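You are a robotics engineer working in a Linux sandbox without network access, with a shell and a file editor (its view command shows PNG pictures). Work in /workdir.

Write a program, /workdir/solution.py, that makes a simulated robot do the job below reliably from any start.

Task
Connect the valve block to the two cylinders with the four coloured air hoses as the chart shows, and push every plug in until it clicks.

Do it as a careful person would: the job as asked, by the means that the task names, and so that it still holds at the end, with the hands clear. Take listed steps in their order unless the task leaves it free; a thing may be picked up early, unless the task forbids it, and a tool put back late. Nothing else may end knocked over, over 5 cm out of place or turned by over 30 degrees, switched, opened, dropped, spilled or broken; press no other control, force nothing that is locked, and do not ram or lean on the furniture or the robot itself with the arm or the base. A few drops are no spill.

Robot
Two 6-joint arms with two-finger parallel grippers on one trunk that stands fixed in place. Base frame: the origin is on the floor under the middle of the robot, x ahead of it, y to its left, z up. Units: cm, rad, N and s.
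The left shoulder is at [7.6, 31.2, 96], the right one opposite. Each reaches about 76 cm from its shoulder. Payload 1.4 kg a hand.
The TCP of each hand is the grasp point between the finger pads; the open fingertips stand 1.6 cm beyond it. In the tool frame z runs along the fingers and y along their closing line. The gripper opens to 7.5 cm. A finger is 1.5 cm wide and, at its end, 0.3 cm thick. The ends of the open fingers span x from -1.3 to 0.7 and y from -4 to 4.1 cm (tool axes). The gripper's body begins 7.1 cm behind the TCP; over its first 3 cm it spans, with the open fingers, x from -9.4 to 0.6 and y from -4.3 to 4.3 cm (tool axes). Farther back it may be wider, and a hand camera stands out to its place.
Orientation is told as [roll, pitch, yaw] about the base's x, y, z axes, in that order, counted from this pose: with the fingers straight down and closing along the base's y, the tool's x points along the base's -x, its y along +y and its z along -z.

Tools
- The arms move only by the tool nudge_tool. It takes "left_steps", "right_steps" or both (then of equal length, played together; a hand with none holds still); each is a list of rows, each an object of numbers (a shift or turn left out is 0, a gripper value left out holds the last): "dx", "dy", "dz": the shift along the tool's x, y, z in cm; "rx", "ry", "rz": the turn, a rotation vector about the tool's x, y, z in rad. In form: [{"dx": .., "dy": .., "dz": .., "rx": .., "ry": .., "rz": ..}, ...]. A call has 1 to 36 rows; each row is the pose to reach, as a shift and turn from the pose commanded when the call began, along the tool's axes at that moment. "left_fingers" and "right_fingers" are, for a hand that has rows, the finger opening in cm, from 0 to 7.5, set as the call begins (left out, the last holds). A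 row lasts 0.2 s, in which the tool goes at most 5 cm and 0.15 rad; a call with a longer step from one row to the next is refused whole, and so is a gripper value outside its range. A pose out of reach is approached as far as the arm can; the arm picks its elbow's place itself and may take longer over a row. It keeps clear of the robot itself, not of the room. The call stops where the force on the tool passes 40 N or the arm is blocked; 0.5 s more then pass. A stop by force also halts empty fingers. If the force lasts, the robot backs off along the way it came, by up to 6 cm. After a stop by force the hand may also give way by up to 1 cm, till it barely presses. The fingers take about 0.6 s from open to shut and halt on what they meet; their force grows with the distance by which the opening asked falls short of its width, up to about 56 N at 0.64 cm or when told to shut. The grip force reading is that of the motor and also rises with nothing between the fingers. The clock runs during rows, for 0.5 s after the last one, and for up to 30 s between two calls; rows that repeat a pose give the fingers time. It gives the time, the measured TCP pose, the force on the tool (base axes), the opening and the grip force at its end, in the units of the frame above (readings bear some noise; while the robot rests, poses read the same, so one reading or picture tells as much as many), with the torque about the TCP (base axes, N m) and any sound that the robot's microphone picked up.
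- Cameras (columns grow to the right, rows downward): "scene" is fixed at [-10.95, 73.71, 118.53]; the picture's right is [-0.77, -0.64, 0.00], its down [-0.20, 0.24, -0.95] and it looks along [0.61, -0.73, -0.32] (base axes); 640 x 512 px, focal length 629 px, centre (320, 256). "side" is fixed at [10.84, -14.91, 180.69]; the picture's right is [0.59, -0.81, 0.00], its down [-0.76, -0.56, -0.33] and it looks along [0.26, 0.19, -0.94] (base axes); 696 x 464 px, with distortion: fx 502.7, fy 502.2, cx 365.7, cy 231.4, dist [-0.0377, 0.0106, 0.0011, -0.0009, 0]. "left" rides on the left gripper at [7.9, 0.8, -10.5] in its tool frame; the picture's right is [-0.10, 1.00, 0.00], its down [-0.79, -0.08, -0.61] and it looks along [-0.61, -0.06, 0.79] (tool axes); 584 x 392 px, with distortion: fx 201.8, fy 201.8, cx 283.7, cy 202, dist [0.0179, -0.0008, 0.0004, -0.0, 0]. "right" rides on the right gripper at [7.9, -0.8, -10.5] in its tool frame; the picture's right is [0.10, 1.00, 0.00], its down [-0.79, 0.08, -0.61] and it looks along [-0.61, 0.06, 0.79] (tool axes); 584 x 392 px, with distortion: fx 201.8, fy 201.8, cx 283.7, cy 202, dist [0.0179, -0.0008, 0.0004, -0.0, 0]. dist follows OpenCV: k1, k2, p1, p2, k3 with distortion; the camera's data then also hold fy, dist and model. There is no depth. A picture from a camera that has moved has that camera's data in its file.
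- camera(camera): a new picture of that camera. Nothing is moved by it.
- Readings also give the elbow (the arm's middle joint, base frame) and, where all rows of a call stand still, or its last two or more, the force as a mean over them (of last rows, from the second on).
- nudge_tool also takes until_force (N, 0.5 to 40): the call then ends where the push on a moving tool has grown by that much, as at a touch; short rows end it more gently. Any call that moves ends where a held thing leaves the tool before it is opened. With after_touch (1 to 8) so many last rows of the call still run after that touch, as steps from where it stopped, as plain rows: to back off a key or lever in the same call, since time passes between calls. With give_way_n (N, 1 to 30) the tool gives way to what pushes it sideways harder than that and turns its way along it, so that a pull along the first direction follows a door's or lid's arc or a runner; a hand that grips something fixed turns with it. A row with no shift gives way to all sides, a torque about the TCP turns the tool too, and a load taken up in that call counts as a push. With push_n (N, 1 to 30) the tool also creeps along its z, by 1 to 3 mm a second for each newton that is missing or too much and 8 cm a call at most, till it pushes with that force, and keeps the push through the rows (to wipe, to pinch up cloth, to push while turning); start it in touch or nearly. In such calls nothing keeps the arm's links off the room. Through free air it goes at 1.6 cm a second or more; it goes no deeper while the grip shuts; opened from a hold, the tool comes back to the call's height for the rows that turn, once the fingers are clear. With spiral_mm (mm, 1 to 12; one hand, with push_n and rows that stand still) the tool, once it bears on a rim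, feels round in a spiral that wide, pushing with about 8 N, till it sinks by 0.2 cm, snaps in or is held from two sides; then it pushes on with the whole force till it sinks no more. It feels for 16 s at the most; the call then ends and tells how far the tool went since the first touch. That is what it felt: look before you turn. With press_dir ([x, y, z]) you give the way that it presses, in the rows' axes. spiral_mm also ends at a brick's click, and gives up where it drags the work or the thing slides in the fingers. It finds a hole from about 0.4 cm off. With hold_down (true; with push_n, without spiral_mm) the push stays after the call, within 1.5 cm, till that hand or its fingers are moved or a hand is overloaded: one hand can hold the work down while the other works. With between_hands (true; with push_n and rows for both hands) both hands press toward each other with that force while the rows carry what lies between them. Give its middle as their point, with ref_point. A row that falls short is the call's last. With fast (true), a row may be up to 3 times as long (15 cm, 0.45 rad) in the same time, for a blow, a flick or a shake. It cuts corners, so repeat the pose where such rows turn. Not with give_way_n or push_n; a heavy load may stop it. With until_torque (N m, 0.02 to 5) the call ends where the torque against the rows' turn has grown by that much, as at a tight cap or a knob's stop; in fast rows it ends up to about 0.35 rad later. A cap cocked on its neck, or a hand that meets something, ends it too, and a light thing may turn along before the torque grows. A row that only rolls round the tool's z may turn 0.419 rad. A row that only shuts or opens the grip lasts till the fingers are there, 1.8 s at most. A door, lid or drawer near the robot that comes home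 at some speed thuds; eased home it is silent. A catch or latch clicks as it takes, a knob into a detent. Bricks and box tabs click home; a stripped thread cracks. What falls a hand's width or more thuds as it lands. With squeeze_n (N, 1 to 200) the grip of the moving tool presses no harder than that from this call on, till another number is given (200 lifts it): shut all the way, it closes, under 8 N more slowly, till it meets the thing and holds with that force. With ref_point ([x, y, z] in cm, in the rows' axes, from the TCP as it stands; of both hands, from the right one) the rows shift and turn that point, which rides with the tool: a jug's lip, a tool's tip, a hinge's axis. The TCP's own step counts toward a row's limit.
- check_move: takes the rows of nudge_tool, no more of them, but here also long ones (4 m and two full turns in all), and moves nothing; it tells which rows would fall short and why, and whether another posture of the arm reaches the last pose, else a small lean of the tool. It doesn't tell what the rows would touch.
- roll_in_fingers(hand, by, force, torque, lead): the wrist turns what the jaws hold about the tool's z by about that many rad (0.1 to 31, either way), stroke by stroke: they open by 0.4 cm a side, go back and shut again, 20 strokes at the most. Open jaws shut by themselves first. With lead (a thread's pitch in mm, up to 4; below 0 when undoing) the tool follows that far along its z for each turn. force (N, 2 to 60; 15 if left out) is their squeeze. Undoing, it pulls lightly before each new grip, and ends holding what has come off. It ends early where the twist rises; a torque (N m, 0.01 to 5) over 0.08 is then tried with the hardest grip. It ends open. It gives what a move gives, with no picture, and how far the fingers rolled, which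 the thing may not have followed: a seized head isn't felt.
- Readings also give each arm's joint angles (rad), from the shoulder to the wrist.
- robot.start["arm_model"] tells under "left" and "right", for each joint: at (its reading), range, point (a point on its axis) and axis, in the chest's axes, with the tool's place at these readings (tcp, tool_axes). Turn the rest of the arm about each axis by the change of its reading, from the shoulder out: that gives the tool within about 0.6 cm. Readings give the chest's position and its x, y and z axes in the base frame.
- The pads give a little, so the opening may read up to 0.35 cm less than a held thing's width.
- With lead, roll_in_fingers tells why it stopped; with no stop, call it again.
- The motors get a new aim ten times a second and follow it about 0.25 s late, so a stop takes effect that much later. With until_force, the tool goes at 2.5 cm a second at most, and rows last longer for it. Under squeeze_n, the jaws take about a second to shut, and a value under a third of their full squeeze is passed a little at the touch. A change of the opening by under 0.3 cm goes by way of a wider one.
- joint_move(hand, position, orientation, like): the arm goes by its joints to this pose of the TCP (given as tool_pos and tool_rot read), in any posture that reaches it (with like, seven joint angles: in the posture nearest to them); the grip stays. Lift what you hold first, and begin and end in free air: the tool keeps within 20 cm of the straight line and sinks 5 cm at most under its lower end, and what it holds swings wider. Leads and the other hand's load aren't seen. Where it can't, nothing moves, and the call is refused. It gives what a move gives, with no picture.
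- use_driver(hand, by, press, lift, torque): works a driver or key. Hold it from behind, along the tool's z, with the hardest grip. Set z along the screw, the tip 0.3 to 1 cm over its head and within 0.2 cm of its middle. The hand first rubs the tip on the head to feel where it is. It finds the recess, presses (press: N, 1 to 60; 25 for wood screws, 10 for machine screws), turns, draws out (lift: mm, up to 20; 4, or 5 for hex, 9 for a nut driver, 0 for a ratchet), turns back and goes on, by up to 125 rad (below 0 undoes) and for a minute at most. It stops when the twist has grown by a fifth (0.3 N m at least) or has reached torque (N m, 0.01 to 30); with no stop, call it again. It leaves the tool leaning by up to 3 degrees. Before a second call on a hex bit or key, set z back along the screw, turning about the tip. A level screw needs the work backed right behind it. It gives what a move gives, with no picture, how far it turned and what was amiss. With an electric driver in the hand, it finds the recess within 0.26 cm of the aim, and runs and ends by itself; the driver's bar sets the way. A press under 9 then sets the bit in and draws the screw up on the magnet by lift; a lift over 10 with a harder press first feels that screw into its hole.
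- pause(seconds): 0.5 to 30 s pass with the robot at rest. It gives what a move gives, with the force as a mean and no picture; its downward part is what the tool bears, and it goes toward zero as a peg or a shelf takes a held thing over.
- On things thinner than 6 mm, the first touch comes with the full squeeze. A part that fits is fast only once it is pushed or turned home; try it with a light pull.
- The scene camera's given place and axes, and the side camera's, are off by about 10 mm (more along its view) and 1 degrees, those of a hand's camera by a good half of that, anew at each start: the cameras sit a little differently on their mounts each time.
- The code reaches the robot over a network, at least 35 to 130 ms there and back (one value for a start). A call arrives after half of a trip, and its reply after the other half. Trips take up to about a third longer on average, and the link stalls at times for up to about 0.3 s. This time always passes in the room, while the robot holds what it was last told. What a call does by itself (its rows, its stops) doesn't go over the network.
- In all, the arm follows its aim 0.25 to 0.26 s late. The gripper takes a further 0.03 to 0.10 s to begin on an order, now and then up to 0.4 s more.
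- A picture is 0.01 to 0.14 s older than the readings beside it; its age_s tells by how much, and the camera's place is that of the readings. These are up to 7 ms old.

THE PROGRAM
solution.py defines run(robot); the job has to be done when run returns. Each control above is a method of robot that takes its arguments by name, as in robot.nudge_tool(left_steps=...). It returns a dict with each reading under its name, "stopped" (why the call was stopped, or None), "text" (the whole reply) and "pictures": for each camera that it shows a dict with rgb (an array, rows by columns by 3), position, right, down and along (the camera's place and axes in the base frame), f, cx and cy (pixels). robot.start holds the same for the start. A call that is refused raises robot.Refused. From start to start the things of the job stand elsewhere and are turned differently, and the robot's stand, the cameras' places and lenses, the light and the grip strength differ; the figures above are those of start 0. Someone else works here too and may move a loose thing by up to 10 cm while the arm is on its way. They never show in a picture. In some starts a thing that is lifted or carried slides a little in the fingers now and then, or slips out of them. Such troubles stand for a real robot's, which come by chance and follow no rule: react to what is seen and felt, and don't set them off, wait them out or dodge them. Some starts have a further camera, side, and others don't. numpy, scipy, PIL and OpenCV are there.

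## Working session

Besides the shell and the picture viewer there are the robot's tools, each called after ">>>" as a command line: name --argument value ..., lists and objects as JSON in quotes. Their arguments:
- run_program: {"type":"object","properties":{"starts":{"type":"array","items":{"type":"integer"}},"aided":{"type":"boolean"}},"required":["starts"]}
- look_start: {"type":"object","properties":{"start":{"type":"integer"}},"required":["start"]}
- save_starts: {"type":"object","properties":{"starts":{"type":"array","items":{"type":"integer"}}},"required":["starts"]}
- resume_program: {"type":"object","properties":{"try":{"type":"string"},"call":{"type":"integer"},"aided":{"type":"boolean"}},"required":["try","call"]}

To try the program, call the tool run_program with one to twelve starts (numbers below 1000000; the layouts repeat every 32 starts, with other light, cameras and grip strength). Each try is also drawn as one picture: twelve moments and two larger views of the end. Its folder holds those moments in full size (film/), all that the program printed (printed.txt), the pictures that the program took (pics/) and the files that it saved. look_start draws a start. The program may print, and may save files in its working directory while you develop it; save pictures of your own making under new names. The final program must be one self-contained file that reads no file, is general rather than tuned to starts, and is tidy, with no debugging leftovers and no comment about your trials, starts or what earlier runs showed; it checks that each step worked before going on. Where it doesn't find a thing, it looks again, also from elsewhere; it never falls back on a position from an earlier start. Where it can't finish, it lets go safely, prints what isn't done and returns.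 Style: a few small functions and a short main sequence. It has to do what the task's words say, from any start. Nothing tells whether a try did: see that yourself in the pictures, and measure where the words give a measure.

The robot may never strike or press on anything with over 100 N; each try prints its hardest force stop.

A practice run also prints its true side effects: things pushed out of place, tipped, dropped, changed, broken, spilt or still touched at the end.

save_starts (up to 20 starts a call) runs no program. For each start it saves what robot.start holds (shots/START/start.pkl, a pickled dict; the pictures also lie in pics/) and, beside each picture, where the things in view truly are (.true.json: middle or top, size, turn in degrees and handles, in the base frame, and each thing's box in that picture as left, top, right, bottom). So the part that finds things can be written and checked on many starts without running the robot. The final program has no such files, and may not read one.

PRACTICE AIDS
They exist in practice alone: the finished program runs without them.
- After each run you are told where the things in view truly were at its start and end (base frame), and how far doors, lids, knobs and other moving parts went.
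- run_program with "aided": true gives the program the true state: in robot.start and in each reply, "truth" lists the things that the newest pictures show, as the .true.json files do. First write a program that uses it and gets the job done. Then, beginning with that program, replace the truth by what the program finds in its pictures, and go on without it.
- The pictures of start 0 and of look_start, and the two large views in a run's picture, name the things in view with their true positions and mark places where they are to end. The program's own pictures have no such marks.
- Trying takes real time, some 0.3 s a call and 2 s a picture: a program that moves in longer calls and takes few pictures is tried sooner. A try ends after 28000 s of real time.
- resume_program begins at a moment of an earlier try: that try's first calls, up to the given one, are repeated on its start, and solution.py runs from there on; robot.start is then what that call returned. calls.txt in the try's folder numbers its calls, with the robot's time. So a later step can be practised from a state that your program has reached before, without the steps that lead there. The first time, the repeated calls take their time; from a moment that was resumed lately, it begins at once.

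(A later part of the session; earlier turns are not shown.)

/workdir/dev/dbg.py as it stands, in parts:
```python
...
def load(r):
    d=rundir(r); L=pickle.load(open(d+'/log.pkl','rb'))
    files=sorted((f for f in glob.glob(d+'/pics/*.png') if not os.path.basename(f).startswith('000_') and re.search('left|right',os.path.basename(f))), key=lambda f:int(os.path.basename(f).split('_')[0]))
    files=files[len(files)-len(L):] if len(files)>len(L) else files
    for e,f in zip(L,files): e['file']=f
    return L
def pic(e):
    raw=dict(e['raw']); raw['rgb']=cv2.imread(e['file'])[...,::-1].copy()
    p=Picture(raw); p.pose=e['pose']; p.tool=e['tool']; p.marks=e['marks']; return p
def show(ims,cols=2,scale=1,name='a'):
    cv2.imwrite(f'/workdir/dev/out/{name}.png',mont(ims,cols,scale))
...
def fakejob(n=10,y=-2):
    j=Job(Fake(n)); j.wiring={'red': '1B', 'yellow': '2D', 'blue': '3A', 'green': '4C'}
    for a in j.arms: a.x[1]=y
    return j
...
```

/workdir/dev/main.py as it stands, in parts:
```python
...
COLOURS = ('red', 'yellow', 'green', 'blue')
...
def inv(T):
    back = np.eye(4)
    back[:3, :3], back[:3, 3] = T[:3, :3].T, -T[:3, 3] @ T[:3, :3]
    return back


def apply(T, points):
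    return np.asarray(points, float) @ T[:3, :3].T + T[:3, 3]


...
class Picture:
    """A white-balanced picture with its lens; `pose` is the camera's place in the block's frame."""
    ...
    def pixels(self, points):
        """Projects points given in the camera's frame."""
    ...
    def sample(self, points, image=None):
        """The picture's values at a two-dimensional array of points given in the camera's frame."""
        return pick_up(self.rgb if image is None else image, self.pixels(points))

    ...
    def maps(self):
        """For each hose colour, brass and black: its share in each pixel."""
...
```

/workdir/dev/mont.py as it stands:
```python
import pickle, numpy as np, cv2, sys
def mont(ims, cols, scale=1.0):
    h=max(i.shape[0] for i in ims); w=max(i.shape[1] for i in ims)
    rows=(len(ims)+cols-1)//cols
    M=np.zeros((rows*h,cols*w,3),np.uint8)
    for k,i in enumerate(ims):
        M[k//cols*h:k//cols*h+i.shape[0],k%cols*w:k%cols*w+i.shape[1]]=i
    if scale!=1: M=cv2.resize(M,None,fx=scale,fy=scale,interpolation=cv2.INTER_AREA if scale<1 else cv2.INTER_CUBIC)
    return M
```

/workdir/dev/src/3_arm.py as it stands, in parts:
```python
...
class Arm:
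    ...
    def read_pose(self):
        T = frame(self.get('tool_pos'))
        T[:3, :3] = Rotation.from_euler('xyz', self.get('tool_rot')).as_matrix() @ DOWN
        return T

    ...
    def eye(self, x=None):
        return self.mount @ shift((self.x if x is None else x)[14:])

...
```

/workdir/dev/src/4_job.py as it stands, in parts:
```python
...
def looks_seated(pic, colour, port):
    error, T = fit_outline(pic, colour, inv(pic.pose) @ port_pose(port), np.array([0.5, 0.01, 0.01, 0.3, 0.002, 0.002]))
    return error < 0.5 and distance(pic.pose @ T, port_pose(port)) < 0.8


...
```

```bash
cd /workdir; cat > dev/tr.sh <<'E'
#!/bin/bash
# short trace: tr.sh RUN START
grep -v "refind\|free_plugs\|measure_held\|let_go\|looks_seated.*True\|plan_insertion\|plan_move\|None snap\| carry \|rest_place\|read_chart\|calibrate\|snap.* 12[0-9]\.[0-9]\]\|tip.*\[-[123]\.\|F 22 -> True\| connect " /workdir/runs/$(printf %03d $1)_start$2/trace.txt -h | sed 's/ turn False//; s/left/L/; s/right/R/; s/tip_in_port/tip/; s/-> False \[.*\]$//' | cut -c1-${3:-150}
E
dev/tr.sh 20 1
```

```text
 39    55  locate  yellow -> [<-0.3 26.8 0.77 y27 p1> <-3.1 32.4 0.73 y27 p0>] 
 48    64  take  yellow Plan(L <-3.1 32.4 0.73 y27 p0> lean 0.65 back 0.5 2) -> True 
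 52    74    snap [ 44.1  -5.3 125. ] yaw -1  TRUE (44.0,-5.9,126.0 t153) (42.6,-10.5,86.4 t18)
 54    76    snap [ 44.2  -5.5 109.7] yaw 0  TRUE (44.2,-6.1,110.3 t139) (37.0,-13.1,76.3 t37)
 63    89   push from [-0.42 -0.07  0.3 ] F 5 
 64    89   tip L yellow 2 -> [ 0.81 -0.04 -0.08]  TRUE (45.8,0.1,78.5 t91) (38.5,-15.1,74.9 t90)
 65    94  plug_in yellow L 2 -> True 
 69    99  locate  yellow -> [<-9.7 -12.8 0.72 y-46 p-2>] 
 79   113  take  yellow Plan(R <-9.7 -12.8 0.72 y-46 p-2> lean 0.65 back 0.5 D) -> True 
 88   127   push from [-0.53 -0.02  0.2 ] F 5 
 89   127   tip R yellow D -> [ 0.82 -0.02 -0.04]  TRUE (46.9,0.1,78.5 t91) (46.1,-20.8,78.5 t91)
 90   133  plug_in yellow R D -> True 
 94   138  locate  blue -> [<-2.1 -25.4 0.74 y19 p-0> <-4.0 -19.5 0.73 y18 p0>] 
103   146  take  blue Plan(R <-2.1 -25.4 0.74 y19 p-0> lean 0.65 back 0.5 3) -> True 
105   150    snap [ 43.8 -27.5 117.9] yaw 1  TRUE (44.6,-19.1,76.1 t43) (44.6,-27.3,118.0 t139)
107   154    snap [ 41.7   0.9 131.9] yaw -1  TRUE (43.4,7.2,91.8 t19) (42.0,1.2,132.7 t165)
109   157    snap [ 43.2   1.6 109.6] yaw -0  TRUE (37.3,10.5,76.1 t46) (43.8,2.0,109.9 t139)
118   171   push from [-0.51 -0.05  0.18] F 5 
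119   171   tip R blue 3 -> [ 1.01 -0.01 -0.17]  TRUE (38.8,14.8,74.9 t90) (45.8,-4.1,78.5 t91)
120   176  plug_in blue R 3 -> True 
124   181  locate  blue -> [<-9.5 16.6 0.69 y42 p0>] 
134   194  take  blue Plan(L <-9.5 16.6 0.69 y42 p0> lean 0.65 back 0.5 A) -> True 
143   209   push from [-0.43 -0.04  0.32] F 5 
144   209   tip L blue A -> [ 0.77 -0.03  0.07]  TRUE (46.3,16.8,78.5 t90) (46.9,-4.1,78.5 t91)
145   215  plug_in blue L A -> True 
150   223  locate  red -> [<6.9 -37.9 0.65 y-23 p0> <4.6 -43.7 0.67 y-22 p0>] 
159   231  take  red Plan(R <4.6 -43.7 0.67 y-22 p0> lean 0.65 back 0.5 1) -> True 
163   242    snap [ 42.9  10.  125. ] yaw 0  TRUE (41.3,15.8,86.2 t19) (43.4,10.2,125.7 t153)
165   244    snap [ 43.4  10.1 109.5] yaw -0  TRUE (35.9,14.0,77.4 t27) (43.9,10.5,110.0 t140)
174   258   push from [-0.48 -0.05  0.39] F 5 
175   258   tip R red 1 -> [ 1.06  0.04 -0.19]  TRUE (39.1,18.7,74.9 t90) (45.9,4.3,78.5 t91)
176   263  plug_in red R 1 -> True 
181   273  locate  red -> [<-9.1 20.5 0.58 y45 p1>] 
189   282  take  red Plan(L <-9.1 20.5 0.58 y45 p1> lean 0.30 back 4.8 None) -> True 
193   290  lay_down  red L <-4.8 0.0 0.50 y180 p-17> -> None 
195   291  locate  red -> [<-3.5 15.2 0.72 y20 p-1>] 
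203   300  take  red Plan(L <-3.5 15.2 0.72 y20 p-1> lean 0.30 back 4.8 None) -> True 
207   307  lay_down  red L <-4.8 0.0 0.50 y180 p-17> -> None 
209   308  locate  red -> [<-3.7 15.3 0.76 y20 p-0>] 
217   317  take  red Plan(L <-3.7 15.3 0.76 y20 p-0> lean 0.30 back 4.8 None) -> True 
221   324  lay_down  red L <-4.8 0.0 0.50 y180 p-17> -> None 
223   326  locate  red -> [<-3.9 15.6 0.72 y22 p-1>] 
231   334  take  red Plan(L <-3.9 15.6 0.72 y22 p-1> lean 0.30 back 4.8 None) -> True 
235   341  lay_down  red L <-4.8 0.0 0.50 y180 p-17> -> None 
237   343  locate  red -> [<-3.6 15.2 0.69 y20 p-0>] 
245   351  take  red Plan(L <-3.6 15.2 0.69 y20 p-0> lean 0.30 back 4.8 None) -> True 
249   358  lay_down  red L <-4.8 0.0 0.50 y180 p-17> -> None 
251   360  locate  red -> [<-3.6 15.2 0.78 y21 p-1>] 
259   368  take  red Plan(L <-3.6 15.2 0.78 y21 p-1> lean 0.30 back 4.8 None) -> True 
263   375  lay_down  red L <-4.8 0.0 0.50 y180 p-17> -> None 
265   376  locate  red -> [<-3.2 15.3 0.71 y20 p-1>] 
273   385  take  red Plan(L <-3.2 15.3 0.71 y20 p-1> lean 0.60 back 5.0 None) -> True 
277   392  lay_down  red L <-5.0 0.0 0.50 y180 p-34> -> None 
279   394  locate  red -> [<-3.3 15.2 0.76 y19 p-1>] 
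287   402  take  red Plan(L <-3.3 15.2 0.76 y19 p-1> lean 0.60 back 5.0 None) -> True 
291   409  lay_down  red L <-5.0 0.0 0.50 y180 p-34> -> None 
293   411  locate  red -> [<-3.4 14.8 0.76 y18 p-0>] 
301   419  take  red Plan(L <-3.4 14.8 0.76 y18 p-0> lean 0.30 back 4.8 None) -> True 
305   426  lay_down  red L <-4.8 0.0 0.50 y180 p-17> -> None 
307   429  locate  green -> [<12.4 42.9 0.83 y-25 p-0> <9.8 37.2 0.76 y-25 p-1>] 
316   438  take  green Plan(L <12.4 42.9 0.83 y-25 p-0> lean 0.65 back 0.5 4) -> True 
322   451    snap [ 44.3 -13.6 109.3] yaw 0  TRUE (43.8,-14.2,109.4 t139) (36.8,-16.3,76.5 t27)
331   464   push from [-0.52  0.07  0.29] F 5 
332   464   tip L green 4 -> [ 1.16 -0.07 -0.03]  TRUE (46.1,-8.3,78.5 t90) (44.1,-15.4,74.9 t90)
333   470  plug_in green L 4 -> True 
338   480  locate  green -> [<-3.8 -13.7 0.69 y-13 p0>] 
347   488  take  green Plan(R <-3.8 -13.7 0.69 y-13 p0> lean 0.65 back 0.5 C) -> True 
356   501   push from [-0.53  0.06  0.28] F 5 
357   501   tip R green C -> [ 0.81  0.02 -0.1 ]  TRUE (46.9,-8.3,78.5 t90) (45.9,-15.2,78.5 t91)
358   507  plug_in green R C -> True 
363   516 inspect  -> None 
365   518  locate  red -> [<-3.7 15.1 0.68 y20 p-1>] 
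373   526  take  red Plan(L <-3.7 15.1 0.68 y20 p-1> lean 0.30 back 4.8 None) -> True 
377   534  lay_down  red L <-4.8 0.0 0.50 y180 p-17> -> None 
379   535  locate  red -> [<-4.1 15.2 0.72 y22 p-0>] 
388   544  take  red Plan(L <-4.1 15.2 0.72 y22 p-0> lean 0.75 back 0.5 B) -> True 
397   557   push from [-0.67  0.17  0.04] F 5 
398   557   tip L red B -> [ 0.66 -0.01  0.14]  TRUE (46.3,11.2,78.6 t89) (46.9,4.3,78.5 t91)
399   562  plug_in red L B -> True 
403   568 inspect  -> None 
```

```bash
cd /workdir/dev; python3 - <<'E'
from dbg import *
ims=[]
for n in (0,1,2,3,5,10):
    j=fakejob(n); st=j.arms[0].robot.start
    raw=st['pictures']['scene']; p=Picture(raw)
    a=min(j.arms,key=lambda a:np.linalg.norm(a.read_pose()[:3,3]-raw['position']))
    T=inv(p.read)@a.read_pose(); c=p.pixels(apply(T,(-2,0,-3))).astype(int)
    z=2; half=100
    M=np.array([[z,0,z*(half-c[0])],[0,z,z*(half-c[1])]],float)
    im=(255*(raw['rgb'][...,::-1]/255.)**0.6).astype(np.uint8)
    out=cv2.warpAffine(im,M,(2*half*z,2*half*z),flags=cv2.INTER_CUBIC); ims.append(out)
    print(n,a.name,inv(T)[:3,3])
show(ims,3)
L=load(19); e=L[128]; p=pic(e); j=fakejob(10); a=j.arms[0]; a.x=e['x']; print(e['arm'],e['width'])
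im=(255*(cv2.imread(e['file'])/255.)**0.6).astype(np.uint8); im=cv2.resize(im,None,fx=2,fy=2,interpolation=cv2.INTER_CUBIC)
for z in range(-7,2):
    for y in np.arange(3.75,8,1):
        for s in (-1,1):
            q=p.pixels(apply(inv(a.eye()),(0.7,s*y,z)))*2; cv2.circle(im,tuple(q.astype(int).tolist()),2,(0,255,255) if z%2==0 else (255,0,255),-1)
cv2.imwrite('out/b.png',im[::-1,::-1][:520])
E
```

```text
0 left [ 36.09  26.2  -17.4 ]
1 left [ 16.78  76.81 -12.23]
2 right [-30.4  -20.23 -60.43]
3 left [-18.62  16.87 -65.67]
5 right [ 10.49  -4.02 -73.14]
10 right [ 17.63 -73.82 -18.32]
left 7.5
```

View /workdir/dev/out/a.png

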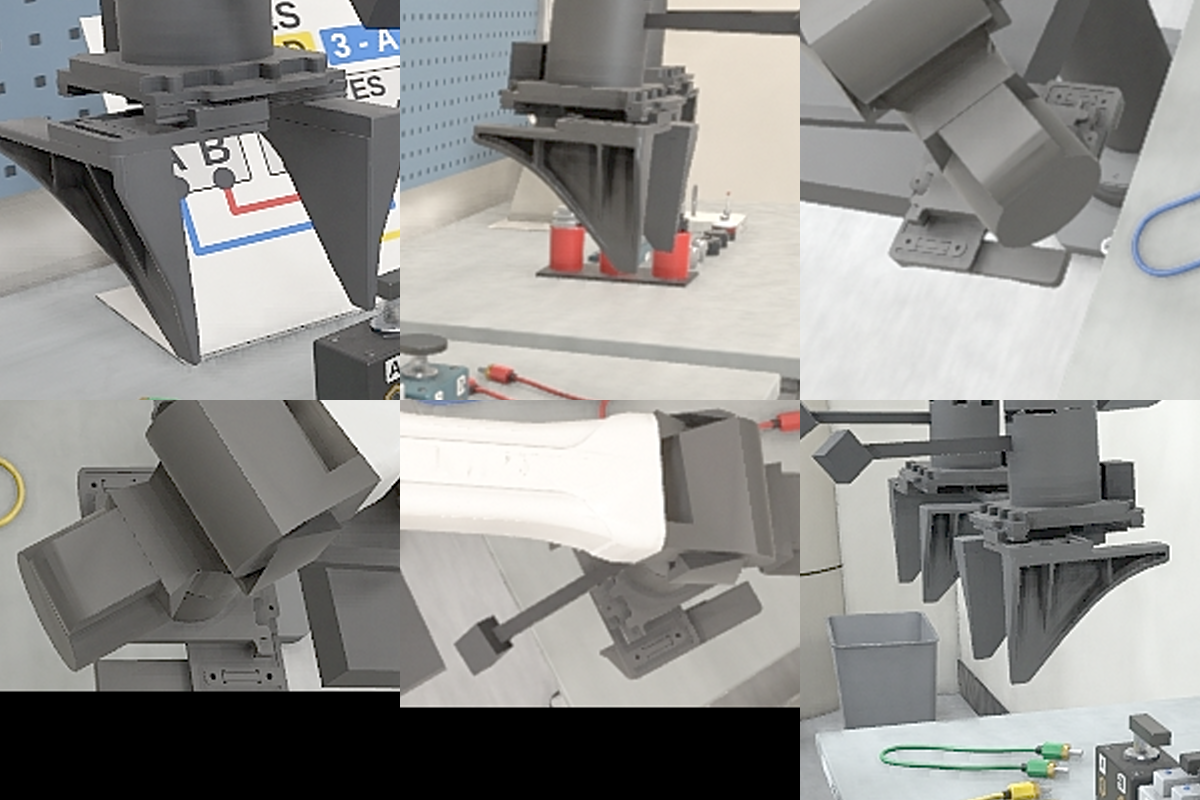

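View /workdir/dev/out/b.png

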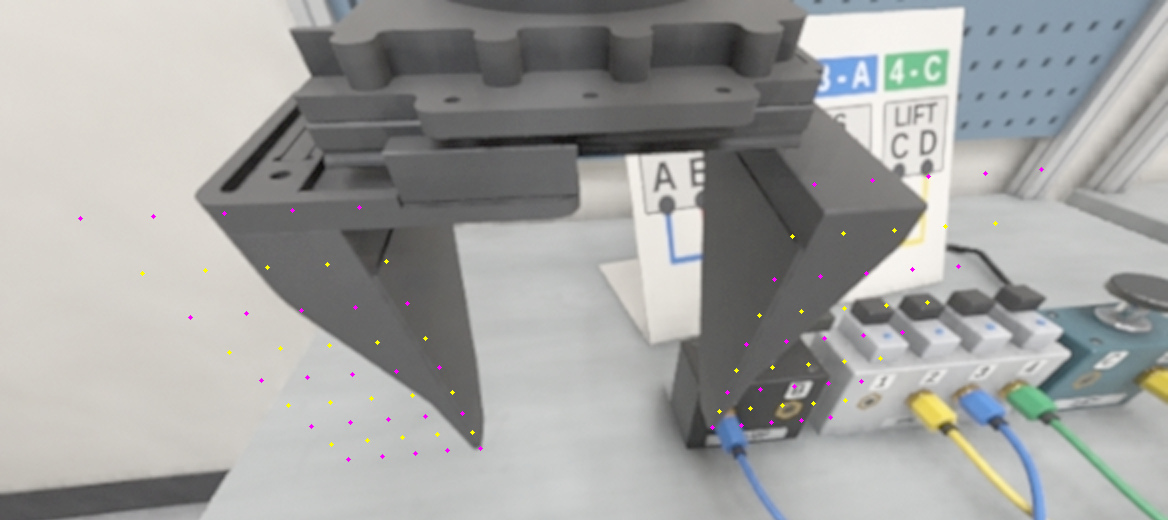

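```bash
cd /workdir/dev; python3 - <<'E'
from dbg import *
ims=[]
for n in (0,3,6,7,9,12,14,15,16,18,21,22,23,26,28,29):
    best=None
    for m in (n,n+32):
        if not os.path.exists(f'/workdir/shots/{m}'): continue
        st=pickle.load(open(f'/workdir/shots/{m}/start.pkl','rb'))
        for c in ('side','scene'):
            if c in st['pictures']:
                raw=st['pictures'][c]; p=Picture(raw)
                Y,X=np.meshgrid(np.arange(60,-60,-0.2),np.arange(78,20,-0.2))
                pts=apply(inv(p.read),np.stack([X,Y,0*X+74.5],-1))
                sc=sum(p.sample(pts,p.maps[k]).sum()**.5 for k in COLOURS)*(raw['position'][2]-74)
                if best is None or sc>best[0]: best=(sc,p.sample(pts,raw['rgb'])[...,::-1].copy())
    im=best[1]; cv2.putText(im,str(n),(5,25),0,1,(255,0,255),2); ims.append(im)
show(ims,3,0.8)
E
```

```text
(no output)
```

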